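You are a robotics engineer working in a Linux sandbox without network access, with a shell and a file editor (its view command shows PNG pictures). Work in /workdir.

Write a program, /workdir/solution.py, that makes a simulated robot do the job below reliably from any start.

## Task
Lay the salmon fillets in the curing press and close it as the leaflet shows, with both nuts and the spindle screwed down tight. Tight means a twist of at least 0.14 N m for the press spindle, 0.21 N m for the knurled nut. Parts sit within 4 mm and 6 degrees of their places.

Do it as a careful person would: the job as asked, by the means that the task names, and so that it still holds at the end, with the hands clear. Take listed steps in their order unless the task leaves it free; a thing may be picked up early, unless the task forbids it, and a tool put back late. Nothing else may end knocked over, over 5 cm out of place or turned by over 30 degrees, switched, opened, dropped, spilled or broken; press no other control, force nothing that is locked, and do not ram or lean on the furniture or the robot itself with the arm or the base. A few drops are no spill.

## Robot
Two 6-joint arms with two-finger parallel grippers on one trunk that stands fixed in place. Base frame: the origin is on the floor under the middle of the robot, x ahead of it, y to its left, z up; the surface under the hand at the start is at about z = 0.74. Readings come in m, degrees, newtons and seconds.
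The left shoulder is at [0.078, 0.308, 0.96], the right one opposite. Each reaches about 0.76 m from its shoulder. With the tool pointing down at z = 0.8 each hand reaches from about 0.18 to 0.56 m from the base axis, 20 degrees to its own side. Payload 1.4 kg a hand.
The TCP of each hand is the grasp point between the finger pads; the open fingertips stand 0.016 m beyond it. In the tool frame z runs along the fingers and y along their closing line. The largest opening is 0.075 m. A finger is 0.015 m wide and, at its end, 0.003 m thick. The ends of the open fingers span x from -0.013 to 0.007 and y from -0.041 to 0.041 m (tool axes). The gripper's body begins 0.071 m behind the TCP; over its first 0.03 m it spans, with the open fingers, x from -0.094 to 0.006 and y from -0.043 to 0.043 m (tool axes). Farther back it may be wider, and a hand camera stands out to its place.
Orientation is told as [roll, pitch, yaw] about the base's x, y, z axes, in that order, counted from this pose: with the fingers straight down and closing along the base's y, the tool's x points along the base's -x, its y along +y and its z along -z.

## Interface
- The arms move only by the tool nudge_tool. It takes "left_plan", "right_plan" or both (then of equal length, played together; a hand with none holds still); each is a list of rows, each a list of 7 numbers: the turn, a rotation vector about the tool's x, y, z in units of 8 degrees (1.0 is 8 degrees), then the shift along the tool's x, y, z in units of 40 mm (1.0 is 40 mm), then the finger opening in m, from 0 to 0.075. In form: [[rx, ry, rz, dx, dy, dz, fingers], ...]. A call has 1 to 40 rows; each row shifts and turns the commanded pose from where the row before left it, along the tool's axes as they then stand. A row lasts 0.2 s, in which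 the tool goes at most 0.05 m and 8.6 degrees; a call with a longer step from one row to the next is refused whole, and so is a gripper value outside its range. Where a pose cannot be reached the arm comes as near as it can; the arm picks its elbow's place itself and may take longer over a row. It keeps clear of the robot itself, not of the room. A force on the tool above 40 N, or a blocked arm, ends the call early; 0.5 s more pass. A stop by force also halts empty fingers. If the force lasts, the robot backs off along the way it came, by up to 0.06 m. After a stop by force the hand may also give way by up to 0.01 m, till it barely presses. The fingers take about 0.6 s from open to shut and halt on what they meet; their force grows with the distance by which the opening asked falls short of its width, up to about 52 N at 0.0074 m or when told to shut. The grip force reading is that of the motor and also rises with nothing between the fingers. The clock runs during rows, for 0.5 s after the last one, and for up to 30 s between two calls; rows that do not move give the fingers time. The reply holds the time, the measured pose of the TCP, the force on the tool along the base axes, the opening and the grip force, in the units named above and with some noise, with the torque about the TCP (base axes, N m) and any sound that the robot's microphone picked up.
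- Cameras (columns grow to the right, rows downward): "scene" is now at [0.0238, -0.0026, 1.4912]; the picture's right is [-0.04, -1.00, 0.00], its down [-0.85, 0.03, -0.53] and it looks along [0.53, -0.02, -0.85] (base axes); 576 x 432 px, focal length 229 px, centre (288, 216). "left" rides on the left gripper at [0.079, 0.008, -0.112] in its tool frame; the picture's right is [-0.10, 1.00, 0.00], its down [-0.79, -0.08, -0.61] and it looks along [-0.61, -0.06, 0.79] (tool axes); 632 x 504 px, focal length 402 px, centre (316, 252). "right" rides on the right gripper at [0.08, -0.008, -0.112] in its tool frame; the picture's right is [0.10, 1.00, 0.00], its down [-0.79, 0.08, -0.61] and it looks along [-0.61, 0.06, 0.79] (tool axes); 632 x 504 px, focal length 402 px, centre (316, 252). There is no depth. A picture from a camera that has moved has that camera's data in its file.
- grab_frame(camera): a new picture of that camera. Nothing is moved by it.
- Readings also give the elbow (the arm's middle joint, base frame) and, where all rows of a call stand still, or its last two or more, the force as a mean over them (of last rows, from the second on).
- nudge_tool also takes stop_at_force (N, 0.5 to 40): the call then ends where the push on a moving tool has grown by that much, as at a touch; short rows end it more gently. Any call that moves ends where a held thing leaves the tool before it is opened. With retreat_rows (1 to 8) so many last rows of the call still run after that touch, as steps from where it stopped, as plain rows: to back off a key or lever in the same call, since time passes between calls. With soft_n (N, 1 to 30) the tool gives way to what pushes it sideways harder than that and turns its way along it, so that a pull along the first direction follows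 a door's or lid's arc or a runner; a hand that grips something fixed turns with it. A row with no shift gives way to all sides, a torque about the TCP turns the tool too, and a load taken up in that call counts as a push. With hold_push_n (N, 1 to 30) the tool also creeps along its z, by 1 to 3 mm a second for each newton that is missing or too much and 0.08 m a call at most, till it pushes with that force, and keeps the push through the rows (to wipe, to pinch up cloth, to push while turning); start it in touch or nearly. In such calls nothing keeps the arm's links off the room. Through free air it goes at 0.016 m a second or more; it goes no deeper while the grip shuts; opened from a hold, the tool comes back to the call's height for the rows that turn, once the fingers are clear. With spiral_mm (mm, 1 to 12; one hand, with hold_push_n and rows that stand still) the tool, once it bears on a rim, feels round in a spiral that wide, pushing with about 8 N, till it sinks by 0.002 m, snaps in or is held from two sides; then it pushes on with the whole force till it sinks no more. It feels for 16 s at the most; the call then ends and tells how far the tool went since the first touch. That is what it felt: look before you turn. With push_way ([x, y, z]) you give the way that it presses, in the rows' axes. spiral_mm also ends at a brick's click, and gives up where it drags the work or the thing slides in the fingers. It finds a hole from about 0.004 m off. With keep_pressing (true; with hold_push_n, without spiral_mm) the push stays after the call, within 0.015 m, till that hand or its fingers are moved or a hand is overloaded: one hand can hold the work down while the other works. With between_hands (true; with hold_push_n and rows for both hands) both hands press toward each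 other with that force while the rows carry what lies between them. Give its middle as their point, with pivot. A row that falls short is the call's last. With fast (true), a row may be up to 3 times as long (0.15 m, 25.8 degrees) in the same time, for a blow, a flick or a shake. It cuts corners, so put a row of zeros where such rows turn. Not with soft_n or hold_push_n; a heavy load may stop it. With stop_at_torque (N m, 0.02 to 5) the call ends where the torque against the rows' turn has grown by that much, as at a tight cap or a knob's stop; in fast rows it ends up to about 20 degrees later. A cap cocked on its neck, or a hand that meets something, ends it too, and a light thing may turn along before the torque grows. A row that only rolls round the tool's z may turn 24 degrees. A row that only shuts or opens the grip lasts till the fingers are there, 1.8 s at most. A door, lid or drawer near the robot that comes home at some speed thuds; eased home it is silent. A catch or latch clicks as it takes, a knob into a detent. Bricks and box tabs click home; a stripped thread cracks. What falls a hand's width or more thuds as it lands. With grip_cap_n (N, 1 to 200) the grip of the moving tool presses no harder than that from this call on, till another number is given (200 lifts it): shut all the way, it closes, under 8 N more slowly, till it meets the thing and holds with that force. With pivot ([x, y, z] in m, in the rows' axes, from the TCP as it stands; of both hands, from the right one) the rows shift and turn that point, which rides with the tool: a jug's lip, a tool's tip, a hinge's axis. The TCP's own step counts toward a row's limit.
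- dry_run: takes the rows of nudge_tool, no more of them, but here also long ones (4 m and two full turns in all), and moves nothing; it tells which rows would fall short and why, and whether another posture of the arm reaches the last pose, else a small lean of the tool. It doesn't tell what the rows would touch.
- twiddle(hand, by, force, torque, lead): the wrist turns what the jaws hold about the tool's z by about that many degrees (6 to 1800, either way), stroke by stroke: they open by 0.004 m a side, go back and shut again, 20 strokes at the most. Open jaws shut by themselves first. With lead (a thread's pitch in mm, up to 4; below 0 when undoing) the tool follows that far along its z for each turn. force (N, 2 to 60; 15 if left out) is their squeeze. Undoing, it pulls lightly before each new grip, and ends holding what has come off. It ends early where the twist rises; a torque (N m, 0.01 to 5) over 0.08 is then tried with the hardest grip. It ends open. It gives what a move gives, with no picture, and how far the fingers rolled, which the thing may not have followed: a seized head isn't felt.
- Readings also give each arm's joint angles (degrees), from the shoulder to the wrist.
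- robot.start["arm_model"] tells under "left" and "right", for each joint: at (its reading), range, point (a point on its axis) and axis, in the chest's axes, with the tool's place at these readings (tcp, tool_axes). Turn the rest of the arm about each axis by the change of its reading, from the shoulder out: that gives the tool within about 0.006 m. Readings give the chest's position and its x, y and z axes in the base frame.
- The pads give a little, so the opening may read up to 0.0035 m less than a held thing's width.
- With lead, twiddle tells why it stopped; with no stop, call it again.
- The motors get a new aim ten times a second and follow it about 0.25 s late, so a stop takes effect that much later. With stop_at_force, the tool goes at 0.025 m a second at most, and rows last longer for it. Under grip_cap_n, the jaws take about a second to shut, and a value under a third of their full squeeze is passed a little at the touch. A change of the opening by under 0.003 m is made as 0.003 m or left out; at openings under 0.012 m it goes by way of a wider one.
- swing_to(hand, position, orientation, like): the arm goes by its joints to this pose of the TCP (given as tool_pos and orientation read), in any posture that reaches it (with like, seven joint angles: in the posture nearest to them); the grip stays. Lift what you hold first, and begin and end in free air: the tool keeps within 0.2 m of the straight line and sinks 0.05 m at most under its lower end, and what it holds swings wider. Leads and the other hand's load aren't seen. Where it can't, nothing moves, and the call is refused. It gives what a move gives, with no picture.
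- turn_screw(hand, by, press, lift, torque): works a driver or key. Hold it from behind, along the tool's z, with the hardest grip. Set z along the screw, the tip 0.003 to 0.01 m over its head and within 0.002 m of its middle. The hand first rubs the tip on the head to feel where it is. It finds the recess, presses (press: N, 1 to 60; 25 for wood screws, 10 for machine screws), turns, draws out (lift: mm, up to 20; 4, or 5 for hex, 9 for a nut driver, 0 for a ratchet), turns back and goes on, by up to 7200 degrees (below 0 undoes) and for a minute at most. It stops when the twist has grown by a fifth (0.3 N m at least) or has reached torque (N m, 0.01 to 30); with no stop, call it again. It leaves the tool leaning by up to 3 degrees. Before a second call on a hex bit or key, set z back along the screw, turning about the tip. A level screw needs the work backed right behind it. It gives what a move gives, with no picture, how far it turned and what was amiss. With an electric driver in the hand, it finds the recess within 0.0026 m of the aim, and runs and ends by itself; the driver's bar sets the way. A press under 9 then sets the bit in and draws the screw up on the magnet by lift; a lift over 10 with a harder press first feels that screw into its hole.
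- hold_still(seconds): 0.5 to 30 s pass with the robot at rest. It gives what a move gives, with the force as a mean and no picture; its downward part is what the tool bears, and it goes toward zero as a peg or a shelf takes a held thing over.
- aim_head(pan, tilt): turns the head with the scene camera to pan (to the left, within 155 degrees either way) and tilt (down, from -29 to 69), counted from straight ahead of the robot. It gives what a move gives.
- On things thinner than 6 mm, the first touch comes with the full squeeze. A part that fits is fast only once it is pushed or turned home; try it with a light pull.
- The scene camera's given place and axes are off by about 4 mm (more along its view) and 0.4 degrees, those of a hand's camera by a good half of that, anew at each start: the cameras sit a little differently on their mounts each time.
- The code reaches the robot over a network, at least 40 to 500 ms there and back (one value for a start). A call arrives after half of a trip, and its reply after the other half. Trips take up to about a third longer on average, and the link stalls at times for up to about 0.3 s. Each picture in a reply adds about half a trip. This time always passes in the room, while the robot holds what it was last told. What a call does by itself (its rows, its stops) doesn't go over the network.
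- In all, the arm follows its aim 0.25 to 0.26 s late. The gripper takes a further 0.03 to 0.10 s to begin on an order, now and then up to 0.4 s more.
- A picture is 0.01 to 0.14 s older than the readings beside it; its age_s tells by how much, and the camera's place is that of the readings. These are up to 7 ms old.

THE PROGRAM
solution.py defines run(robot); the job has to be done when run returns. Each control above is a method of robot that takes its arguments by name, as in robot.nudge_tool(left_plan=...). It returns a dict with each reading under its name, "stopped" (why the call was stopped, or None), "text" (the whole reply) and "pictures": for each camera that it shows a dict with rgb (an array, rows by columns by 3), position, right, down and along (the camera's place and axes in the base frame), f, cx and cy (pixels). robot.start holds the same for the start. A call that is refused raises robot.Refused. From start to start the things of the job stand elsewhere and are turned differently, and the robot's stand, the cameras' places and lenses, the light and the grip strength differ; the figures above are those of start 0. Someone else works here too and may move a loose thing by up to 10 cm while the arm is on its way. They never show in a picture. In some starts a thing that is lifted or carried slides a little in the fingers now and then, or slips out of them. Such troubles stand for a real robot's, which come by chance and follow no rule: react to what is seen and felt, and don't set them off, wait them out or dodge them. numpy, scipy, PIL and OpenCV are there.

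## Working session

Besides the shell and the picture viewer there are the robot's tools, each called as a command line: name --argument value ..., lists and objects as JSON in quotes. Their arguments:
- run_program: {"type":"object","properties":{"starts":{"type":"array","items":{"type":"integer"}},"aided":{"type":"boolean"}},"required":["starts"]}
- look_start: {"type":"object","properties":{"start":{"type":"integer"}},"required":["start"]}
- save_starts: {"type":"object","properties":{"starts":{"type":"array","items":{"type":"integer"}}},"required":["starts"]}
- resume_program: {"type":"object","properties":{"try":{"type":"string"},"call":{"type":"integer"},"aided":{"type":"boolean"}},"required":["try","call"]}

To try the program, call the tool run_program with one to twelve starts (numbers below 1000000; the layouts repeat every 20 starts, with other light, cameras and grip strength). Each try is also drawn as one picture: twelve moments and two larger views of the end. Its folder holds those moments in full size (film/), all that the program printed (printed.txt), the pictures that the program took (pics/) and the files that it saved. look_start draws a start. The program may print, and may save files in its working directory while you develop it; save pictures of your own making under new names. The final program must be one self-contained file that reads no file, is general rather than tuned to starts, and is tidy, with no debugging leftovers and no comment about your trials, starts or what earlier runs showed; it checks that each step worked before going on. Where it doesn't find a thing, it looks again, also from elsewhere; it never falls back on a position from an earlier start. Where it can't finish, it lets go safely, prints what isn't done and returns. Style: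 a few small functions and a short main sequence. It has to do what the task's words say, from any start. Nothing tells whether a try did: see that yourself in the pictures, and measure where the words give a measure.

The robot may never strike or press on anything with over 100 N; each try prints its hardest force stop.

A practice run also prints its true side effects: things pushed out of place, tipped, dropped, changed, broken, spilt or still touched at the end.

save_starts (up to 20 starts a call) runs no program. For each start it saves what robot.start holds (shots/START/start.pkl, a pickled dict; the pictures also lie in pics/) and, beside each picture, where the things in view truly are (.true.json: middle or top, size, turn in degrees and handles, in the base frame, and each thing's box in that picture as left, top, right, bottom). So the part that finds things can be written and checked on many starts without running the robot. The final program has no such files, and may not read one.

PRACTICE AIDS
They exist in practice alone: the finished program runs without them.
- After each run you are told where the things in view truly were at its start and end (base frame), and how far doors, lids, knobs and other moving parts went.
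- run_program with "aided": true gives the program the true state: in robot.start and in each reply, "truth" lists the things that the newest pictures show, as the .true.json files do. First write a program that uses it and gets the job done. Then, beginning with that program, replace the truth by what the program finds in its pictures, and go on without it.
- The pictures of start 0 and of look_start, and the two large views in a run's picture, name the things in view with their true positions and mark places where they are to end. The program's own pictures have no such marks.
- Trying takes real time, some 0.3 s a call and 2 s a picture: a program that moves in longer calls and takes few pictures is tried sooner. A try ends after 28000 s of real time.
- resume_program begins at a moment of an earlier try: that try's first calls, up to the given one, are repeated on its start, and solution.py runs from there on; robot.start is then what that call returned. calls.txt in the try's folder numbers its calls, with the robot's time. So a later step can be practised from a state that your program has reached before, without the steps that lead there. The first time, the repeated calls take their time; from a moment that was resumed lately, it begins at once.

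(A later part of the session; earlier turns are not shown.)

```bash
cd /workdir && wc -l runs/022_start*/log.txt && grep -n -E "TAKE|PRINT|SEATED|SNAP|SPOT|PULL|BASE MOVED|!" runs/022_start3/log.txt | cut -c1-220 | head -150
```

```text
   349 runs/022_start10/log.txt
   350 runs/022_start3/log.txt
   333 runs/022_start4/log.txt
   514 runs/022_start8/log.txt
  1546 total
11:[ 32   75.5] SNAP survey
14:[ 35   84.0] TAKE dish [440.1 351.4 739.8] left  cost 0.3 tilt 10 swing 0 open 24 at [ -0.  -57.8  24. ]
33:[ 68  148.9] SEATED dish [-0.1 -0.7  0.2] turn 0.1 lean 0.3
34:[ 69  150.8] SNAP 0 curing dish
35:[ 69  150.8] SEATED dish [-0.1 -0.7  0.2] turn 0.1 lean 0.3
38:[ 73  159.5] TAKE rack [570.4 341.9 740.1] left  cost 2.2 tilt 38 swing 0 open 54 at [84.2  0.  45. ]
57:[116  241.2]    ! nudge_tool stopped in row 5 (left hand): the force on the tool passed its limit at 47 N (the readings are from after the stop); the commanded pose is now the measured one
58:[116  241.2] PRINT drain rack: the left arm was stopped: stopped in row 5 (left hand): the force on the tool passed its limit at 47 N (the readings are from after the stop); the commanded pose is now the measured one
59:[116  241.2] SPOT [462.  349.4 740. ] 34 1s
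63:[129  275.4] TAKE rack [464.  348.2 738.2] left  cost 1.7 tilt 45 swing 0 open 25 at [84.2  0.  45. ]
82:[176  364.5] SEATED rack [-1.2 -1.6  0.1] turn 0.3 lean 0.3
83:[177  366.3] SNAP 1 drain rack
84:[177  366.3] SEATED rack [-1.2 -1.6  0.1] turn 0.3 lean 0.3
87:[180  376.0] TAKE fillet [ 404.9 -200.8  747.9] right  cost 5.0 tilt 45 swing 0 open 70 at [ 8. -0. 16.]
105:[215  440.8] NOT SEATED fillet [1.4 3.8 0.3] turn 0.5 lean 0.3
106:[215  440.8] TAKE fillet [509.7  94.6 776.3] left  cost 5.9 tilt 54 swing 0 open 55 at [ 8. -0. 14.]
141:[323  623.1] SEATED fillet [-0.2 -0.8 -0.3] turn -0.4 lean 0.3
142:[324  625.1] SNAP 2 salmon fillet
145:[328  636.8] PULL fillet [ 748.3 -126.9  739.9] right catch [ 774.3 -138.4  776. ] q [ 14.4  93.6  25.    3.2 113.6 101. ] legs [-49.1   9.4] 1s
152:[352  685.4] TAKE fillet [ 692.  -120.9  740. ] right  cost 10.3 tilt 45 swing 0 open 61 at [-16.   0.  18.]
174:[399  770.5] NOT SEATED fillet [ 0.7  6.7 -0.1] turn 2.3 lean 0.1
175:[399  770.5] TAKE fillet [526.1   3.  776. ] left  cost 11.4 tilt 38 swing 0 open 52 at [-16.   0.  16.]
204:[483  920.6] SEATED fillet [ 0.8 -0.2  0. ] turn -0.4 lean 0.1
205:[484  922.7] SNAP 2 salmon fillet
208:[486  927.3] TAKE sachet [354.8   7.5 740.2] right ROUGH cost 0.4 tilt -0 swing 0 open 35 at [0.  0.  9.5]
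214:[498  953.7] SPOT [387.   -5.6 740. ] 2 2s
218:[506  971.1] TAKE sachet [386.   -8.2 740. ] right ROUGH cost 0.4 tilt -0 swing 0 open 35 at [0.  0.  9.5]
224:[516  987.5] SPOT [387.   -5.6 740. ] 2 2s
228:[524 1003.6] TAKE sachet [383.  -10.7 740. ] right ROUGH cost 0.4 tilt -0 swing 0 open 35 at [0.  0.  9.5]
234:[537 1025.1] SPOT [387.   -5.6 740. ] 2 2s
238:[545 1041.1] TAKE sachet [385.4  -8.4 740. ] right ROUGH cost 0.4 tilt -0 swing 0 open 44 at [0.  0.  9.5]
244:[562 1070.8] SPOT [387.   -5.6 740. ] 2 2s
248:[570 1087.0] TAKE sachet [382.8 -10.3 740. ] right ROUGH cost 0.4 tilt -0 swing 0 open 44 at [0.  0.  9.5]
254:[584 1111.3] SPOT [387.   -5.6 740. ] 2 2s
258:[592 1127.3] TAKE sachet [386.3  -6.7 740. ] right ROUGH cost 0.4 tilt -0 swing 0 open 44 at [0.  0.  9.5]
264:[607 1153.9] SPOT [387.   -5.6 740. ] 2 2s
268:[615 1169.8] TAKE sachet [384.1 -11.6 740. ] right ROUGH cost 0.4 tilt -0 swing 0 open 44 at [0.  0.  9.5]
274:[631 1197.1] SPOT [387.   -5.6 740. ] 2 2s
278:[639 1213.5] TAKE sachet [387.3  -7.3 740. ] right ROUGH cost 0.4 tilt 10 swing 0 open 35 at [0.  0.  9.5]
284:[655 1241.0] SPOT [387.   -5.6 740. ] 2 2s
288:[663 1257.1] TAKE sachet [384.6  -7.3 740. ] left ROUGH cost 0.5 tilt -0 swing 0 open 35 at [0.  0.  9.5]
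293:[676 1284.5] SPOT [405.4 432.6 740. ] 21 2s
297:[686 1306.9] TAKE sachet [402.8 429.9 740. ] left ROUGH cost 0.4 tilt -0 swing 0 open 35 at [0.  0.  9.5]
303:[705 1338.9] SPOT [405.4 432.6 740. ] 21 2s
307:[713 1354.1] TAKE sachet [400.4 429.6 740. ] left ROUGH cost 0.5 tilt -0 swing 0 open 44 at [0.  0.  9.5]
313:[730 1382.6] SPOT [405.4 432.6 740. ] 21 2s
317:[738 1397.7] TAKE sachet [406.2 432.  740. ] left ROUGH cost 0.5 tilt -0 swing 0 open 44 at [0.  0.  9.5]
323:[758 1435.1] PRINT juniper sachet: the juniper sachet is not in the hand as it should be
324:[758 1435.1] SPOT [405.4 432.6 740. ] 21 2s
326:[760 1439.3] PRINT juniper sachet: the juniper sachet is not in the hand as it should be
329:[764 1448.9] TAKE sachet [406.5 432.6 740. ] left ROUGH cost 0.4 tilt -0 swing 0 open 35 at [0.  0.  9.5]
335:[787 1492.0] PRINT juniper sachet: the juniper sachet is not in the hand as it should be
```

```bash
cd /workdir && grep -n -E "TAKE|PRINT|SEATED|SNAP|SPOT|PULL|BASE MOVED|!" runs/022_start4/log.txt | cut -c1-220 | head -120
```

```text
11:[ 32   71.5] SNAP survey
14:[ 35   79.3] TAKE dish [365.6 306.9 739.8] left  cost 0.2 tilt -0 swing 0 open 24 at [ -0.  -57.8  24. ]
43:[106  195.3] PRINT curing dish: the curing dish has moved
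46:[108  199.7] NOT SEATED dish [-2.4  2.8  3.1] turn -0.9 lean 3.7
47:[108  199.7] TAKE dish [476.7  33.7 767.1] left  cost 0.1 tilt -0 swing 0 open 24 at [ -0.  -57.8  24. ]
49:[110  204.1] PRINT curing dish: the curing dish is not where it was
52:[115  220.2] SEATED dish [ 0.2 -1.6  0.3] turn -0.9 lean 1.0
53:[116  222.0] SNAP 0 curing dish
54:[116  222.0] SEATED dish [ 0.2 -1.6  0.3] turn -0.9 lean 1.0
57:[120  232.6] TAKE rack [490.5 311.3 740. ] left  cost 1.8 tilt 30 swing 0 open 54 at [84.2  0.  45. ]
87:[195  363.4]    BASE MOVED nudge_tool (0.488, 0.038, 0.822, -91.0)
92:[204  380.7] NOT SEATED rack [ 4.5 -0.4  0.1] turn -1.5 lean 0.3
93:[204  380.7] TAKE rack [483.   41.5 768.2] left  cost 2.8 tilt 50 swing 0 open 25 at [84.2  0.  45. ]
97:[211  393.9] PRINT drain rack: the drain rack is not where it was
100:[216  409.9] NOT SEATED rack [ 3.7 -0.9  0.3] turn -1.4 lean 0.6
101:[216  409.9] TAKE rack [478.7  36.7 768.4] left  cost 3.4 tilt 45 swing 0 open 25 at [-84.2   0.   45. ]
123:[259  482.7] SEATED rack [ 2.4 -0.5 -0.1] turn 0.0 lean 0.2
124:[260  484.4] SNAP 1 drain rack
125:[260  484.4] SEATED rack [ 2.4 -0.5 -0.1] turn 0.0 lean 0.2
128:[263  494.3] TAKE fillet [ 349.3 -172.8  746.4] left  cost 3.5 tilt 50 swing 0 open 70 at [ 0.  0. 16.]
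132:[272  516.1]    ! nudge_tool left hand out of reach, approached as far as the arm can: row 2 (row 2: the arm would meet the robot's body; short by 0.004 m and 0.0 degrees)
133:[273  516.9]    ! nudge_tool left hand out of reach, approached as far as the arm can: row 1 (row 1: the arm would meet the robot's body; short by 0.005 m and 1.0 degrees)
134:[274  517.9]    ! nudge_tool left hand out of reach, approached as far as the arm can: row 1 (row 1: the arm would meet the robot's body; short by 0.004 m and 1.0 degrees)
135:[275  518.7]    ! nudge_tool left hand out of reach, approached as far as the arm can: row 1 (row 1: the arm would meet the robot's body; short by 0.004 m and 1.0 degrees)
136:[276  519.5]    ! nudge_tool left hand out of reach, approached as far as the arm can: row 1 (row 1: the arm would meet the robot's body; short by 0.004 m and 1.0 degrees)
137:[277  520.4]    ! nudge_tool left hand out of reach, approached as far as the arm can: row 1 (row 1: the arm would meet the robot's body; short by 0.004 m and 1.0 degrees)
139:[279  524.1]    ! nudge_tool left hand out of reach, approached as far as the arm can: row 2 (row 2: the arm would meet the robot's body; short by 0.009 m and 0.0 degrees)
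154:[305  569.4] SEATED fillet [-0.1 -0.3  0.7] turn 0.2 lean 0.1
155:[306  571.3] SNAP 2 salmon fillet
158:[309  580.9] PRINT salmon fillet: the salmon fillet has moved
161:[311  584.5] TAKE fillet [ 358.  -248.2  749.1] right  cost 5.4 tilt 50 swing 0 open 70 at [-8.  0. 16.]
180:[356  663.1] SEATED fillet [-0.   2.2 -0.1] turn 0.8 lean 0.0
181:[357  664.9] SNAP 2 salmon fillet
184:[359  669.2] TAKE sachet [304.8  38.9 740.1] right ROUGH cost 0.5 tilt -0 swing 0 open 35 at [0.  0.  9.5]
190:[369  685.2] SPOT [325.7   5.7 740. ] 69 3s
194:[377  701.8] TAKE sachet [324.6   4.8 740. ] right ROUGH cost 0.4 tilt -0 swing 0 open 44 at [0.  0.  9.5]
200:[386  716.4] SPOT [325.7   5.7 740. ] 69 2s
204:[394  731.8] TAKE sachet [326.    5.2 740. ] right ROUGH cost 0.4 tilt -0 swing 0 open 44 at [0.  0.  9.5]
210:[410  757.5] SPOT [325.7   5.7 740. ] 69 3s
214:[418  773.0] TAKE sachet [325.3   5.4 740. ] right ROUGH cost 0.4 tilt -0 swing 0 open 44 at [0.  0.  9.5]
219:[426  786.0] SPOT [325.7   5.7 740. ] 69 2s
223:[434  801.1] TAKE sachet [324.9   3.2 740. ] right ROUGH cost 0.4 tilt -0 swing 0 open 44 at [0.  0.  9.5]
229:[445  818.5] SPOT [325.7   5.7 740. ] 69 3s
233:[453  833.9] TAKE sachet [324.2   3.8 740. ] right ROUGH cost 0.5 tilt -0 swing 0 open 44 at [0.  0.  9.5]
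237:[460  844.7] SPOT [325.7   5.7 740. ] 69 2s
241:[468  860.3] TAKE sachet [325.4   4.1 740. ] right ROUGH cost 0.5 tilt -0 swing 0 open 44 at [0.  0.  9.5]
247:[479  877.7] SPOT [325.7   5.7 740. ] 69 3s
251:[487  893.5] TAKE sachet [323.9   2.4 740. ] right ROUGH cost 0.4 tilt -0 swing 0 open 44 at [0.  0.  9.5]
257:[500  914.6] SPOT [325.7   5.7 740. ] 69 3s
261:[508  930.5] TAKE sachet [323.6   2.5 740. ] right ROUGH cost 0.4 tilt -0 swing 0 open 44 at [0.  0.  9.5]
267:[517  944.8] SPOT [325.7   5.7 740. ] 69 3s
271:[525  961.0] TAKE sachet [324.    2.2 740. ] right ROUGH cost 0.4 tilt -0 swing 0 open 44 at [0.  0.  9.5]
277:[537  982.0] SPOT [325.7   5.7 740. ] 69 3s
281:[545  998.0] TAKE sachet [325.4   5.3 740. ] right ROUGH cost 0.4 tilt -0 swing 0 open 44 at [0.  0.  9.5]
287:[558 1020.0] SPOT [325.7   5.7 740. ] 69 3s
291:[566 1036.0] TAKE sachet [325.    4.5 740. ] left ROUGH cost 0.5 tilt -0 swing 0 open 35 at [0.  0.  9.5]
297:[578 1062.3] SPOT [427.2 254.9 740. ] 173 2s
301:[588 1083.2] TAKE sachet [422.8 251.9 740. ] left ROUGH cost 0.6 tilt 10 swing 0 open 35 at [0.  0.  9.5]
307:[599 1100.7] SPOT [427.2 254.9 740. ] 173 2s
311:[607 1115.7] TAKE sachet [423.6 254.  740. ] left ROUGH cost 0.5 tilt -0 swing 0 open 44 at [0.  0.  9.5]
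317:[616 1131.0] SPOT [427.2 254.9 740. ] 173 2s
```

```bash
cd /workdir && cat t18.py; ls runs/005_start3 | head -20; ls runs/022_start3 | grep -v "^d0" | head -30
```

```text
from lib import *
import types
R=pickle.load(open('surv.pkl','rb'))
def setup(s):
    w,V,C,T=R[s]; arms=[C['left'],C['right']]; arms[0].other,arms[1].other=arms[::-1]
    for a in arms: a.width=a.opening=OPEN; a.load=None; a.home=hand_pose((.22,.48*a.side,1.03),48*a.side,10); a.q=a.joints(a.home)
    for t in w.things: t.carrier=None
    w.rim=cv2.convexHull(np.float32(w.grid[:,:2]))
    stock=[None]*len(STOCK); stock[STOCK.index(PLATE)]=w.of(PLATE)[0]
    return w,arms,types.SimpleNamespace(base=w.of(BASE)[0],stock=stock)
def desc(p,t):
    G=p.tool; S=inv(p.site)@G; tilt=np.degrees(np.arctan2(-S[2,0],-S[2,2]))
    return f"{p.arm.name[0]}{p.cost:.1f}/t{tilt:.0f}"+(f"x{p.site[0,3]*1000:.0f}" if t.kind.radius>.035 else '')+(f"z{p.site[2,3]*1000:.0f}" if t.kind in(FILLET,SACHET) else '')+(f"sw{np.degrees(np.arcsin(S[0,1])):.0f}" if abs(S[0,1])>.01 else '')
if __name__=='__main__':
  for s in [int(a) for a in sys.argv[1:]] or STARTS:
    w,arms,cell=setup(s); out=[]; t0=time.time()
    for task in sum(leaflet(cell),[]):
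        k=task.kind; t=[t for t in w.of(k) if not t.carrier]
        if not t: out.append(f'[no {k.name}]'); continue
        t=min(t,key=lambda t:norm(t.pose[:3,3]-task.goal()[:3,3])); n=k.name.split()[-1][:4] if 'slice' not in k.name else k.name[:3]
        try:
          for i in range(4):
            opts=placings(w,arms,t,t.pose,task)
            if not opts: out.append(f'[{n} NO PLACING]'); break
            if p:=choose(w,t,t.pose,opts):
                a=p.arm; route(w,a,above(a,t.pose@p.tool,HOVER),p.opening); a.q=a.joints(above(a,t.pose@p.tool,HOVER)); t.carrier,t.place,a.load,a.width=a,inv(p.tool),t,p.width
                try: route(w,a,shift(z=task.hover)@task.goal()@p.final,0)
                finally: a.load=None; a.width=OPEN; a.q=a.joints(a.home)
                out.append(n+':'+desc(p,t)); break
            if p:=choose(w,t,t.pose,grips(arms,k,t.pose,True)):
                a=p.arm; t.carrier,t.place,a.load,a.width=a,inv(p.tool),t,p.width; T=free_spot(w,a,task); t.carrier=a.load=None; t.place=T; a.width=OPEN; out.append(f'[{n} R{desc(p,t)}->{(T[:2,3]*100).round()}]'); continue
            a,c,legs,end=choose_pull(w,arms,t); out.append(f'[{n} P{a.name[0]} {[(l[:2]*100).round().tolist() for l in legs]}]'); t.place=end
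          else: out.append(f'[{n} ENDLESS]')
        except Trouble as e: out.append(f'[{n} {e}]')
        t.carrier=cell.base; t.place=inv(cell.base.pose)@task.goal()
        if task.torque:
            try: g,hi,lo=widest_sweep(w,arms,t,task.goal(),.007 if k is NUT else .046); out.append(f'<{desc(g,t)} {hi-lo}>')
            except Trouble as e: out.append(f'<{e}>')
            t.place=shift(z=-.007)@t.place
    print(s,round(time.time()-t0),*out,flush=True)
calls.txt
film
film.png
log.pkl
pics
printed.txt
solution.py
v000_left_s4.png
v001_left_s5.png
v002_left_s3.png
v003_left_s6.png
v004_left_s4.png
v005_left_s5.png
v006_left_s3.png
v007_left_s6.png
v008_left_dish.png
v009_left_dish.png
v010_left_rack.png
v011_left_rack.png
v012_left_rack.png
calls.txt
calls_full.txt
film
film.png
log.txt
pics
printed.txt
snap_150.8.pkl
snap_366.3.pkl
snap_625.1.pkl
snap_75.5.pkl
snap_922.7.pkl
solution.py
```

```bash
cd /workdir && sed -n 36,210p runs/022_start3/log.txt | cut -c1-200
```

```text
[ 69  150.8] view l rack dist 0.28 az -175 el 45 2s
[ 73  159.5] look l 0.2s w75.1 rack 0.99 err[-0.  0.  0.] tilt 0/0 | low:
[ 73  159.5] TAKE rack [570.4 341.9 740.1] left  cost 2.2 tilt 38 swing 0 open 54 at [84.2  0.  45. ]
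[ 75  164.5] look l 0.1s w54.0 rack 0.93 err[-0.  0. -0.] tilt 0/0 | low:
[ 76  166.7] trim [-0.7  2.6 -0.1]2.8 -> [ 0.3 -0.   0.9]0.6 1 calls
[ 78  169.3] look l 0.2s w54.0 rack 0.79 err[-0.  0. -0.] tilt 0/0 | low:
[ 80  173.3] trim [-2.7 -0.4 -2.2]3.0 -> [-0.9  0.7 -0.7]1.2 2 calls
[ 83  177.0] look l 0.2s w31.1 rack 0.85 err[0. 0. 0.] tilt 1/1 inhand [91.9  0.3 -9.9] | low:
[ 87  189.5] look l 0.5s w31.1 rack 0.75 err[ 1. -0.  1.] tilt 0/1 inhand [ 91.9   0.4 -10. ] off [-2.3 -0.4 48.5] turn 0.3 lean 0.5 | low:
[ 87  189.5] view r rack dist 0.41 az -133 el 33 1s
[ 89  195.1] look l 0.5s w31.1 rack 0.75 err[-0.  0.  1.] tilt 0/1 inhand [ 91.9   0.5 -10. ] off [-2.1 -0.6 48.7] turn 0.2 lean 0.4 | low:
[ 90  195.1] look r 0.2s w75.1 rack 0.96 err[-1.  0.  0.] tilt 1/1 inhand [92.   0.1 -9.7] off [-2.2 -0.1 48.4] turn 0.5 lean 0.7 | low:
[ 91  198.2] trim [-0.5  2.1 -1.4]2.7 -> [-0.8 -0.7  0. ]2.1 1 calls
[ 93  201.6] look l 0.7s w31.4 rack 0.74 err[-0. -2. -5.] tilt 3/3 inhand [ 91.2  -0.5 -14.3] off [-6.3  3.7 20.1] turn 0.4 lean 3.0 | low: dish0.5
[ 94  201.6] look r 0.3s w75.1 rack 0.91 err[ 0. -0. -1.] tilt 3/3 inhand [ 90.9  -0.3 -17.5] off [-3.7  3.  24.2] turn -0.1 lean 3.0 | low:
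[102  218.8] trim [  2.3   4.2 -22.2]13.3 -> [-3.4  7.1 -4.1]10.5 8 calls
[103  218.8] look l 0.6s w32.6 rack 0.69 err[ 1.  0. -2.] tilt 8/8 inhand [ 86.5  -5.3 -29.7] off [-4.   4.2 19.3] turn 0.4 lean 7.7 | low: dish0.5
[104  218.8] look r 0.2s w75.1 rack 0.95 err[ 1.  0. -1.] tilt 7/8 inhand [ 86.   -6.2 -30.9] off [-3.6  4.9 20.5] turn 1.0 lean 7.4 | low:
[112  235.8] trim [  4.1   4.5 -18.5]14.2 -> [-2.4 -1.7 -0.7]5.5 8 calls
[113  235.8] look l 0.7s w31.4 rack 0.31 err[  7.  -4. -19.] tilt 3/11 inhand [ 86.   -6.2 -30.8] off [ 2.2 -3.6  1.4] turn -1.4 lean 2.7 | low: rack0.3 beam0.3
[114  235.8] look r 0.5s w75.1 rack 0.77 err[-1. -1. -0.] tilt 10/11 inhand [ 76.9 -11.3 -50.7] off [12.8  2.  20.4] turn 4.1 lean 10.2 | low:
[116  241.2]    ! nudge_tool stopped in row 5 (left hand): the force on the tool passed its limit at 47 N (the readings are from after the stop); the commanded pose is now the measured one
[116  241.2] PRINT drain rack: the left arm was stopped: stopped in row 5 (left hand): the force on the tool passed its limit at 47 N (the readings are from after the stop); the commanded pose is now 
[116  241.2] SPOT [462.  349.4 740. ] 34 1s
[121  260.4] look l 0.3s w31.4 rack 0.93 err[ 1.  1. -0.] tilt 1/1 inhand [ 76.6 -10.  -51.1] | low:
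[125  267.7] view l rack dist 0.27 az -138 el 26 2s
[129  275.4] look l 0.1s w75.1 rack 0.96 err[ 1.  1. -2.] tilt 0/0 | low:
[129  275.4] TAKE rack [464.  348.2 738.2] left  cost 1.7 tilt 45 swing 0 open 25 at [84.2  0.  45. ]
[133  284.0] look l 0.2s w24.8 rack 0.90 err[ 0.  0. -1.] tilt 0/0 | low:
[140  296.8] trim [ 1.4 -1.9  5. ]3.5 -> [ 0.3 -0.9  4. ]2.2 7 calls
[142  299.2] look l 0.2s w24.8 rack 0.93 err[-0.  0. -1.] tilt 0/0 | low:
[150  313.6] trim [4.1 0.8 7.5]5.9 -> [0.6 0.1 4. ]2.3 8 calls
[153  317.3] look l 0.3s w3.3 rack 0.87 err[-0.  0.  1.] tilt 2/2 inhand [ 27.1 -83.8  35. ] | low:
[157  327.7] look l 0.3s w3.3 rack 0.88 err[-1. -0.  0.] tilt 1/1 inhand [ 27.1 -83.7  34.9] off [ 6.1  4.1 39.3] turn 0.0 lean 1.1 | low:
[157  327.7] view r rack dist 0.27 az -107 el 26 1s
[159  334.9] look l 0.2s w3.3 rack 0.88 err[-1. -0.  0.] tilt 1/1 inhand [ 27.1 -83.7  34.9] off [ 6.1  4.1 39.4] turn 0.1 lean 1.1 | low:
[160  334.9] look r 0.2s w75.1 rack 0.97 err[-1. -0.  0.] tilt 1/1 inhand [ 27.  -83.7  35. ] off [ 6.2  3.9 39.4] turn 0.2 lean 1.1 | low:
[161  337.7] trim [ 5.1 -5.3  7.6]8.5 -> [-0.1  0.4  0.9]0.7 1 calls
[162  337.7] look l 0.3s w3.3 rack 0.87 err[-0.  0.  0.] tilt 0/0 inhand [ 27.1 -83.7  34.9] off [ 0.  -0.1 46.2] turn -0.0 lean 0.4 | low:
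[163  337.7] look r 0.2s w75.1 rack 0.95 err[ 0.  0. -0.] tilt 0/0 inhand [ 27.1 -83.7  35.1] off [ 0.  -0.3 45.9] turn 0.0 lean 0.4 | low:
[165  342.2] look l 0.3s w3.3 rack 0.91 err[-1.  0.  0.] tilt 1/1 inhand [ 27.  -83.8  34.8] off [-1.2  1.   1.4] turn 0.3 lean 0.9 | low:
[166  342.2] look r 0.2s w75.1 rack 0.98 err[-0.  0.  0.] tilt 1/1 inhand [ 27.  -83.8  34.8] off [-1.1  0.9  1.4] turn 0.3 lean 0.8 | low:
[167  345.1] trim [0.7 1.3 0.6]1.9 -> [-0.4  0.   1. ]0.9 1 calls
[171  349.9] look r 0.2s w75.1 rack 0.93 err[-2.  0.  0.] tilt 0/0 off [-1.2 -1.5  0.1] turn 0.1 lean 0.4 | low:
[172  355.8] view l rack dist 0.27 az -173 el 26 3s
[176  364.5] look l 0.2s w74.7 rack 0.96 err[-1.  0.  0.] tilt 0/0 off [-1.2 -1.6  0.1] turn 0.3 lean 0.3 | low:
[176  364.5] SEATED rack [-1.2 -1.6  0.1] turn 0.3 lean 0.3
[177  366.3] SNAP 1 drain rack
[177  366.3] SEATED rack [-1.2 -1.6  0.1] turn 0.3 lean 0.3
[178  370.9] view r fillet dist 0.24 az -161 el 49 2s
[180  376.0] look r 0.2s w75.1 fillet 0.85 err[-1.  0. -0.] tilt 1/0 | low:
[180  376.0] TAKE fillet [ 404.9 -200.8  747.9] right  cost 5.0 tilt 45 swing 0 open 70 at [ 8. -0. 16.]
[182  380.4] look r 0.3s w69.9 fillet 0.88 err[-1.  0. -0.] tilt 0/0 | low:
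[184  383.5] look r 0.3s w69.9 fillet 0.84 err[-1.  0. -0.] tilt 0/0 | low:
[185  385.9] trim [0.9 2.  0. ]2.3 -> [-0.9  0.4 -0.6]1.1 1 calls
[188  391.5] look r 0.3s w45.9 fillet 0.82 err[0. 0. 0.] tilt 1/1 inhand [10.4  0.2 26.8] | low:
[192  400.2] look r 0.3s w45.9 fillet 0.91 err[1. 0. 0.] tilt 1/1 inhand [10.4  0.2 26.9] off [ 3.2  0.4 25.1] turn 0.9 lean 0.8 | low:
[192  400.2] view l fillet dist 0.37 az 121 el 22 0s
[194  406.1] look r 0.3s w45.9 fillet 0.91 err[1. 0. 0.] tilt 1/1 inhand [10.4  0.2 26.9] off [ 3.2  0.4 25. ] turn 0.9 lean 1.0 | low:
[195  406.1] look l 0.3s w74.7 fillet 0.92 err[0. 0. 0.] tilt 1/1 inhand [11.   0.1 26. ] off [ 4.2  0.5 25.2] turn 0.8 lean 1.1 | low:
[197  410.8] trim [4.1 1.3 4.8]5.3 -> [0.5 0.2 0.8]1.0 2 calls
[198  410.8] look r 0.4s w45.9 fillet 0.89 err[1. 0. 2.] tilt 1/1 inhand [10.9  0.1 26. ] off [ 0.6 -0.1 29.6] turn 0.6 lean 0.5 | low:
[199  410.8] look l 0.3s w74.7 fillet 0.88 err[0. 0. 2.] tilt 1/1 inhand [11.2  0.1 25.8] off [ 1.  -0.1 29.3] turn 0.6 lean 0.5 | low:
[201  414.9] look r 0.3s w45.9 fillet 0.91 err[-1.  1.  0.] tilt 1/1 inhand [11.2  0.1 25.8] off [-0.2  0.6  4.2] turn -0.1 lean 0.5 | low:
[202  414.9] look l 0.3s w74.7 fillet 0.92 err[-1.  1.  0.] tilt 1/1 inhand [11.4  0.1 25.7] off [-0.   0.7  4. ] turn -0.1 lean 0.6 | low:
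[206  423.2] trim [-0.1  0.7 -2. ]1.5 -> [ 0.8 -0.6  0.4]1.1 4 calls
[210  428.0] look l 0.3s w74.7 fillet 0.84 err[-1.  2.  1.] tilt 0/0 off [2.  1.5 0.7] turn 0.9 lean 0.3 | low:
[211  433.4] view r fillet dist 0.24 az -174 el 23 3s
[215  440.8] look r 0.3s w74.7 fillet 0.93 err[-0.  0.  1.] tilt 0/0 off [1.4 3.8 0.3] turn 0.5 lean 0.3 | low:
[215  440.8] NOT SEATED fillet [1.4 3.8 0.3] turn 0.5 lean 0.3
[215  440.8] TAKE fillet [509.7  94.6 776.3] left  cost 5.9 tilt 54 swing 0 open 55 at [ 8. -0. 14.]
[219  454.3] look l 0.3s w54.8 fillet 0.89 err[-0. -0.  0.] tilt 0/0 off [1.3 4.2 0.1] turn 0.6 lean 0.2 | low:
[223  461.9] trim [-0.8 -2.3  4.4]3.5 -> [ 0.1 -0.1  2.6]1.4 4 calls
[225  464.4] look l 0.5s w54.8 fillet 1.00 err[-0. -1.  0.] tilt 0/0 off [1.3 4.2 0.1] turn 0.6 lean 0.1 | low:
[233  479.2] trim [ 0.5 -1.3  2.9]2.0 -> [ 1.6 -0.4  2.8]2.2 8 calls
[236  483.3] look l 0.3s w46.2 fillet 0.80 err[-2. -0.  2.] tilt 2/6 inhand [ 4.2  0.2 22.2] off [11.1 -2.4 22.6] turn 0.1 lean 2.4 | low:
[240  488.6] look l 0.4s w46.2 fillet 0.72 err[-1. -0.  2.] tilt 2/5 inhand [ 4.2  0.3 22.3] off [ 2.8  2.1 26.9] turn -0.9 lean 2.2 | low:
[240  488.6] view r fillet dist 0.44 az -128 el 31 0s
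[242  493.8] look l 0.4s w46.2 fillet 0.78 err[-0. -0.  2.] tilt 3/5 inhand [ 4.1  0.3 22.6] off [ 2.4  2.2 26.9] turn -0.9 lean 2.6 | low:
[243  493.8] look r 0.3s w74.7 fillet 0.93 err[ 2.  3. -1.] tilt 3/5 inhand [ 4.5  0.3 27.7] off [ 0.3 -0.9 23.4] turn 1.1 lean 3.5 | low:
[248  504.0] trim [ 0.5 -0.9  6.6]5.0 -> [0.4 1.3 2.8]2.6 5 calls
[249  504.0] look l 0.4s w46.2 fillet 0.91 err[ 1. -1.  0.] tilt 5/4 inhand [ 4.4  0.2 26.3] off [ 2.   4.4 27.9] turn 0.7 lean 4.7 | low:
[250  504.0] look r 0.3s w74.7 fillet 0.90 err[0. 2. 0.] tilt 4/4 inhand [ 4.4  0.2 26.2] off [ 2.3  1.3 28.1] turn 1.0 lean 4.3 | low:
[254  512.4] trim [2.  1.7 1.9]3.6 -> [-0.1 -0.4  2.4]3.2 4 calls
[255  512.4] look l 0.4s w46.2 fillet 0.93 err[ 1. -1. -1.] tilt 5/3 inhand [ 4.5  0.3 26. ] off [-0.4  2.8 28.1] turn 0.8 lean 4.8 | low:
[256  512.4] look r 0.4s w74.7 fillet 0.94 err[ 0.  3. -0.] tilt 4/3 inhand [ 4.3  0.2 26. ] off [-0.4 -0.5 28.4] turn 1.9 lean 4.1 | low:
[264  527.8] trim [-0.3 -0.6  1.6]3.1 -> [ 2.7 -2.8  6.7]5.4 8 calls
[265  527.8] look l 0.3s w46.2 fillet 0.82 err[ 3.  1. -0.] tilt 2/1 inhand [ 4.5  0.4 25.8] off [ 1.9  0.  22.5] turn -1.1 lean 1.6 | low:
[266  527.8] look r 0.3s w74.7 fillet 0.82 err[1. 1. 0.] tilt 1/1 inhand [ 4.4  0.5 25.5] off [ 3.2 -0.2 22.7] turn -1.2 lean 1.2 | low: collar0.4
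[274  543.0] trim [3.2 0.4 7.3]5.4 -> [ 1.5 -0.8  4.6]3.2 8 calls
[276  545.6] look l 0.4s w46.2 fillet -1.00 err[ 0. -1. -0.] tilt 0/0 inhand [ 4.5  0.5 25.5] off [ 0.8 -2.6 -0.7] turn 0.6 lean 0.3 | low: rack0.4
[277  545.6] look r 0.2s w74.7 fillet 0.85 err[-0. -0. -0.] tilt 1/0 inhand [ 4.2  0.8 25.3] off [ 0.7 -2.9 -0.4] turn 1.1 lean 0.7 | low:
[285  561.0] trim [ 1.3 -2.7  2.4]3.9 -> [ 0.9 -0.4  2.7]2.0 8 calls
[286  561.0] look l 0.4s w46.2 fillet -1.00 err[ 1.  0. -0.] tilt 1/0 inhand [ 4.2  0.8 25.3] off [ 0.7 -0.1 -0.4] turn 1.0 lean 1.4 | low: rack0.4
[287  561.0] look r 0.2s w74.7 fillet 0.88 err[ 1.  0. -0.] tilt 1/0 inhand [ 4.5  1.  25.1] off [ 1.1 -0.3 -0.6] turn 1.4 lean 0.9 | low:
[295  576.3] trim [ 1.2 -0.1  2.6]2.2 -> [1.7 0.1 3.6]2.7 8 calls
[296  576.3] look l 0.3s w46.2 fillet -1.00 err[ 0.  0. -1.] tilt 1/0 inhand [ 4.5  1.  25.1] off [ 1.8 -0.5 -1.3] turn -0.3 lean 0.5 | low: rack0.5
[297  576.3] look r 0.2s w74.7 fillet 0.90 err[ 0.  0. -1.] tilt 1/0 inhand [ 4.2  1.  25.1] off [ 1.6 -0.5 -1. ] turn -0.2 lean 1.2 | low:
[305  591.6] trim [ 1.7 -0.2  3. ]2.6 -> [ 0.5 -1.9  3.1]2.8 8 calls
[306  591.6] look l 0.3s w46.2 fillet -1.00 err[ 1.  1. -1.] tilt 1/0 inhand [ 4.2  1.  25.1] off [ 0.3 -1.1 -0.9] turn -0.0 lean 1.2 | low:
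[307  591.6] look r 0.2s w74.7 fillet 0.91 err[ 0.  1. -1.] tilt 1/0 inhand [ 4.4  1.1 25. ] off [ 0.5 -1.1 -1. ] turn 0.1 lean 0.8 | low:
[315  606.8] trim [ 0.7 -1.   3. ]2.1 -> [ 0.8 -1.6  3.7]2.8 8 calls
[319  611.7] look r 0.2s w74.7 fillet 0.93 err[-1. -0.  0.] tilt 0/0 off [ 0.  -0.6 -0.1] turn 0.3 lean 0.1 | low:
[320  616.2] view l fillet dist 0.24 az 156 el 42 2s
[323  623.1] look l 0.4s w75.1 fillet 0.95 err[-1. -0.  0.] tilt 0/0 off [-0.2 -0.8 -0.3] turn -0.4 lean 0.3 | low:
[323  623.1] SEATED fillet [-0.2 -0.8 -0.3] turn -0.4 lean 0.3
[324  625.1] SNAP 2 salmon fillet
[326  630.6] view r fillet dist 0.37 az 165 el 43 2s
[328  636.8] look r 0.2s w74.7 fillet 0.96 err[ 1. -1. -0.] tilt 0/0 | low:
[328  636.8] PULL fillet [ 748.3 -126.9  739.9] right catch [ 774.3 -138.4  776. ] q [ 14.4  93.6  25.    3.2 113.6 101. ] legs [-49.1   9.4] 1s
[331  645.2] look r 0.2s w0.0 fillet 0.56 err[ 1. -1. -0.] tilt 0/0 | low:
[335  652.6] trim [-1.7  1.  -7.6]4.3 -> [ 0.6 -0.1  0.1]0.8 4 calls
[337  655.0] look r 0.2s w0.0 fillet 0.58 err[ 1. -1. -0.] tilt 0/0 | low:
[345  669.5] trim [ 0.9  1.  -0.6]1.4 -> [1.1 1.4 2.5]2.2 8 calls
[348  675.1] view r fillet dist 0.24 az 171 el 32 2s
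[352  685.4] look r 0.3s w75.1 fillet 0.81 err[0. 0. 0.] tilt 0/0 | low:
[352  685.4] TAKE fillet [ 692.  -120.9  740. ] right  cost 10.3 tilt 45 swing 0 open 61 at [-16.   0.  18.]
[354  690.8] look r 0.3s w59.9 fillet 0.92 err[-2.  2.  0.] tilt 0/0 | low:
[355  693.2] trim [-3.9  3.4  7.2]6.5 -> [ 0.1 -0.5  2.1]1.4 1 calls
[357  695.8] look r 0.4s w59.9 fillet 0.74 err[3. 1. 0.] tilt 0/0 | low:
[359  700.0] trim [-3.4 -0.1 -7.3]5.1 -> [0.2 0.8 1. ]1.0 2 calls
[362  704.5] look r 0.2s w45.9 fillet 0.81 err[1. 1. 1.] tilt 1/1 inhand [ 2.8  0.2 34.6] | low:
[366  712.0] look r 0.4s w45.9 fillet 0.83 err[ 3.  0. -0.] tilt 1/1 inhand [ 2.7  0.3 34.6] off [ 4.6 -3.7 35.3] turn 0.5 lean 1.0 | low:
[366  712.0] view l fillet dist 0.37 az 113 el 22 1s
[368  718.7] look r 0.3s w45.9 fillet 0.82 err[ 3.  1. -0.] tilt 1/1 inhand [ 2.7  0.3 34.5] off [ 4.8 -3.9 35.5] turn 0.4 lean 1.0 | low:
[369  718.7] look l 0.3s w75.1 fillet 0.97 err[1. 0. 0.] tilt 1/1 inhand [ 4.1  0.3 32.5] off [ 7.3 -3.9 36. ] turn 0.1 lean 0.6 | low: block0.4
[370  722.0] trim [ 8.  -2.5 -6. ]8.9 -> [0.1 0.5 2.1]1.6 1 calls
[371  722.0] look r 0.4s w45.9 fillet 0.86 err[ 0.  0. -0.] tilt 0/1 inhand [ 3.9  0.3 32.5] off [ 0.5  0.4 28.3] turn -0.8 lean 0.5 | low:
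[372  722.0] look l 0.3s w75.1 fillet 0.91 err[-0.  0. -0.] tilt 1/1 inhand [ 4.2  0.3 32.2] off [ 0.9  0.3 28.4] turn -0.8 lean 0.7 | low:
[374  726.1] look r 0.3s w45.9 fillet 0.96 err[ 0. -0.  0.] tilt 1/1 inhand [ 4.1  0.3 32.3] off [1.2 2.9 2.7] turn 0.2 lean 0.5 | low:
[375  726.1] look l 0.3s w75.1 fillet 0.97 err[-0. -0.  0.] tilt 0/1 inhand [ 4.1  0.3 32. ] off [1.4 2.9 2.9] turn 0.2 lean 0.4 | low:
[381  737.9] trim [ 0.8  3.1 -0.9]3.4 -> [-0.9  0.6 -0.2]1.4 6 calls
[382  737.9] look r 0.3s w45.9 fillet 0.99 err[ 0. -0.  1.] tilt 1/1 inhand [ 4.2  0.3 32.1] off [-0.5  1.2  1.8] turn 0.4 lean 0.5 | low:
[383  737.9] look l 0.3s w75.1 fillet 0.88 err[ 0. -0.  1.] tilt 1/1 inhand [ 4.4  0.3 32.2] off [-0.5  1.2  1.6] turn 0.6 lean 0.7 | low:
[391  753.3] trim [-0.7  1.1  0.4]1.8 -> [-1.1  0.6 -0.5]1.6 8 calls
[395  758.2] look l 0.3s w75.1 fillet 0.94 err[-1.  4.  1.] tilt 0/0 off [1.2 2.7 0.8] turn 1.9 lean 0.3 | low:
[396  764.0] view r fillet dist 0.24 az -147 el 42 3s
[399  770.5] look r 0.3s w75.1 fillet 0.91 err[0. 0. 0.] tilt 0/0 off [ 0.7  6.7 -0.1] turn 2.3 lean 0.1 | low:
[399  770.5] NOT SEATED fillet [ 0.7  6.7 -0.1] turn 2.3 lean 0.1
[399  770.5] TAKE fillet [526.1   3.  776. ] left  cost 11.4 tilt 38 swing 0 open 52 at [-16.   0.  16.]
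[403  784.1] look l 0.4s w51.4 fillet 0.86 err[ 0. -0.  0.] tilt 0/0 off [ 0.7  6.9 -0.2] turn 2.3 lean 0.2 | low:
[408  793.6] trim [ 2.1 -1.5  5.7]3.9 -> [ 0.2 -1.9  1.9]2.4 5 calls
[410  796.1] look l 0.3s w51.1 fillet 0.85 err[-1. -0.  0.] tilt 0/0 off [ 0.8  4.9 -0.1] turn 1.7 lean 0.3 | low:
[418  811.3] trim [ 1.2 -2.4 -1. ]2.9 -> [-0.6 -1.6  0.8]2.6 8 calls
[421  815.9] look l 0.4s w45.9 fillet 0.81 err[-3.  0.  1.] tilt 5/6 inhand [ 0.7  0.7 33.8] off [ 7.4 12.8 22.8] turn 1.8 lean 4.8 | low:
[425  823.0] look l 0.4s w45.9 fillet 0.85 err[-2.  1.  1.] tilt 0/1 inhand [ 0.5  1.  34. ] off [-0.4  3.4 29.5] turn 0.2 lean 0.3 | low:
[425  823.0] view r fillet dist 0.44 az -112 el 22 0s
[427  829.2] look l 0.4s w45.9 fillet 0.81 err[-2.  1.  1.] tilt 0/1 inhand [ 0.3  1.1 34.4] off [-0.5  2.7 29.5] turn -0.3 lean 0.2 | low:
[428  829.2] look r 0.3s w75.1 fillet 0.82 err[-1.  1.  0.] tilt 1/1 inhand [-0.4  0.8 35.7] off [-2.3  3.1 29. ] turn -0.4 lean 0.5 | low:
[431  835.9] trim [-2.8  2.6  1. ]4.1 -> [-0.5 -0.   2.9]1.6 3 calls
[432  835.9] look l 0.5s w45.9 fillet 0.84 err[-1.  1.  1.] tilt 0/2 inhand [-0.6  0.9 35.7] off [ 1.4  1.2 26.7] turn -0.1 lean 0.3 | low: beam0.3
[433  835.9] look r 0.3s w75.1 fillet 0.98 err[ 0.  2. -1.] tilt 1/2 inhand [-0.2  1.3 37.5] off [-0.5  1.  25. ] turn 0.5 lean 1.5 | low:
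[435  841.0] trim [-0.6  0.9  5. ]3.3 -> [0.8 1.  1.9]2.1 2 calls
[437  843.6] look l 0.3s w45.9 fillet 0.86 err[-0. -0. -1.] tilt 1/2 inhand [-0.3  0.4 37. ] off [2.9 0.2 0.4] turn -1.0 lean 0.6 | low:
[438  843.6] look r 0.3s w75.1 fillet 0.87 err[-0. -0. -1.] tilt 1/2 inhand [-0.3  0.5 36.8] off [3.  0.2 0.4] turn -1.0 lean 0.7 | low:
[446  858.8] trim [3.  0.7 1.6]3.6 -> [ 1.  -3.1  3.7]4.4 8 calls
[447  858.8] look l 0.3s w45.9 fillet 0.93 err[ 1.  0. -1.] tilt 1/0 inhand [-0.7  0.2 36.7] off [ 0.5 -2.6 -1.3] turn -0.8 lean 1.2 | low:
[448  858.8] look r 0.2s w75.1 fillet 0.92 err[ 0.  0. -1.] tilt 1/0 inhand [-0.7  0.3 36.5] off [ 0.7 -2.7 -1.2] turn -0.8 lean 1.1 | low: rack0.5
[455  872.2] trim [ 1.2 -2.5  3.2]3.9 -> [0.2 0.4 1.7]1.3 7 calls
[456  872.2] look l 0.4s w45.9 fillet 0.90 err[ 1. -0. -1.] tilt 1/0 inhand [-0.9  0.2 36.5] off [-1.5 -1.7  0.7] turn -0.7 lean 1.2 | low:
[457  872.2] look r 0.4s w75.1 fillet 0.78 err[ 0. -0. -1.] tilt 1/0 inhand [-0.8  0.2 36.3] off [-1.3 -1.8  0.7] turn -0.6 lean 1.3 | low:
[465  887.7] trim [-0.9 -2.   1.3]2.9 -> [ 0.6 -2.5  3.8]3.9 8 calls
[466  887.7] look l 0.3s w45.9 fillet 1.00 err[ 0.  0. -1.] tilt 1/0 inhand [-0.8  0.1 36.3] off [ 1.2 -0.9 -1.4] turn -0.8 lean 1.2 | low:
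[467  887.7] look r 0.3s w75.1 fillet 1.00 err[ 0.  0. -1.] tilt 1/0 inhand [-0.8  0.1 36.1] off [ 1.4 -1.  -1.3] turn -0.8 lean 1.3 | low:
[475  902.9] trim [ 1.5 -0.7  3.3]3.0 -> [-0.2  1.2  0.8]2.0 8 calls
[479  907.7] look r 0.3s w75.1 fillet 0.96 err[ 0. -1.  1.] tilt 0/0 off [0.7 0.4 0.3] turn -0.5 lean 0.1 | low:
[480  913.5] view l fillet dist 0.24 az 148 el 42 3s
[483  920.6] look l 0.5s w74.7 fillet 0.93 err[-0. -0.  0.] tilt 0/0 off [ 0.8 -0.2  0. ] turn -0.4 lean 0.1 | low:
[483  920.6] SEATED fillet [ 0.8 -0.2  0. ] turn -0.4 lean 0.1
[484  922.7] SNAP 2 salmon fillet
[484  922.7] view l sachet dist 0.23 az 135 el 66 2s
[486  927.3] look l 0.3s w74.7 sachet 0.86 err[1. 1. 1.] tilt 0/0 | low:
[486  927.3] TAKE sachet [354.8   7.5 740.2] right ROUGH cost 0.4 tilt -0 swing 0 open 35 at [0.  0.  9.5]
[489  937.7] look r 0.2s w35.2 sachet 0.87 err[1. 1. 1.] tilt 0/0 | low:
[491  941.8] trim [2.6 4.3 6.7]6.1 -> [ 0.7  1.3 -0.4]1.7 2 calls
```

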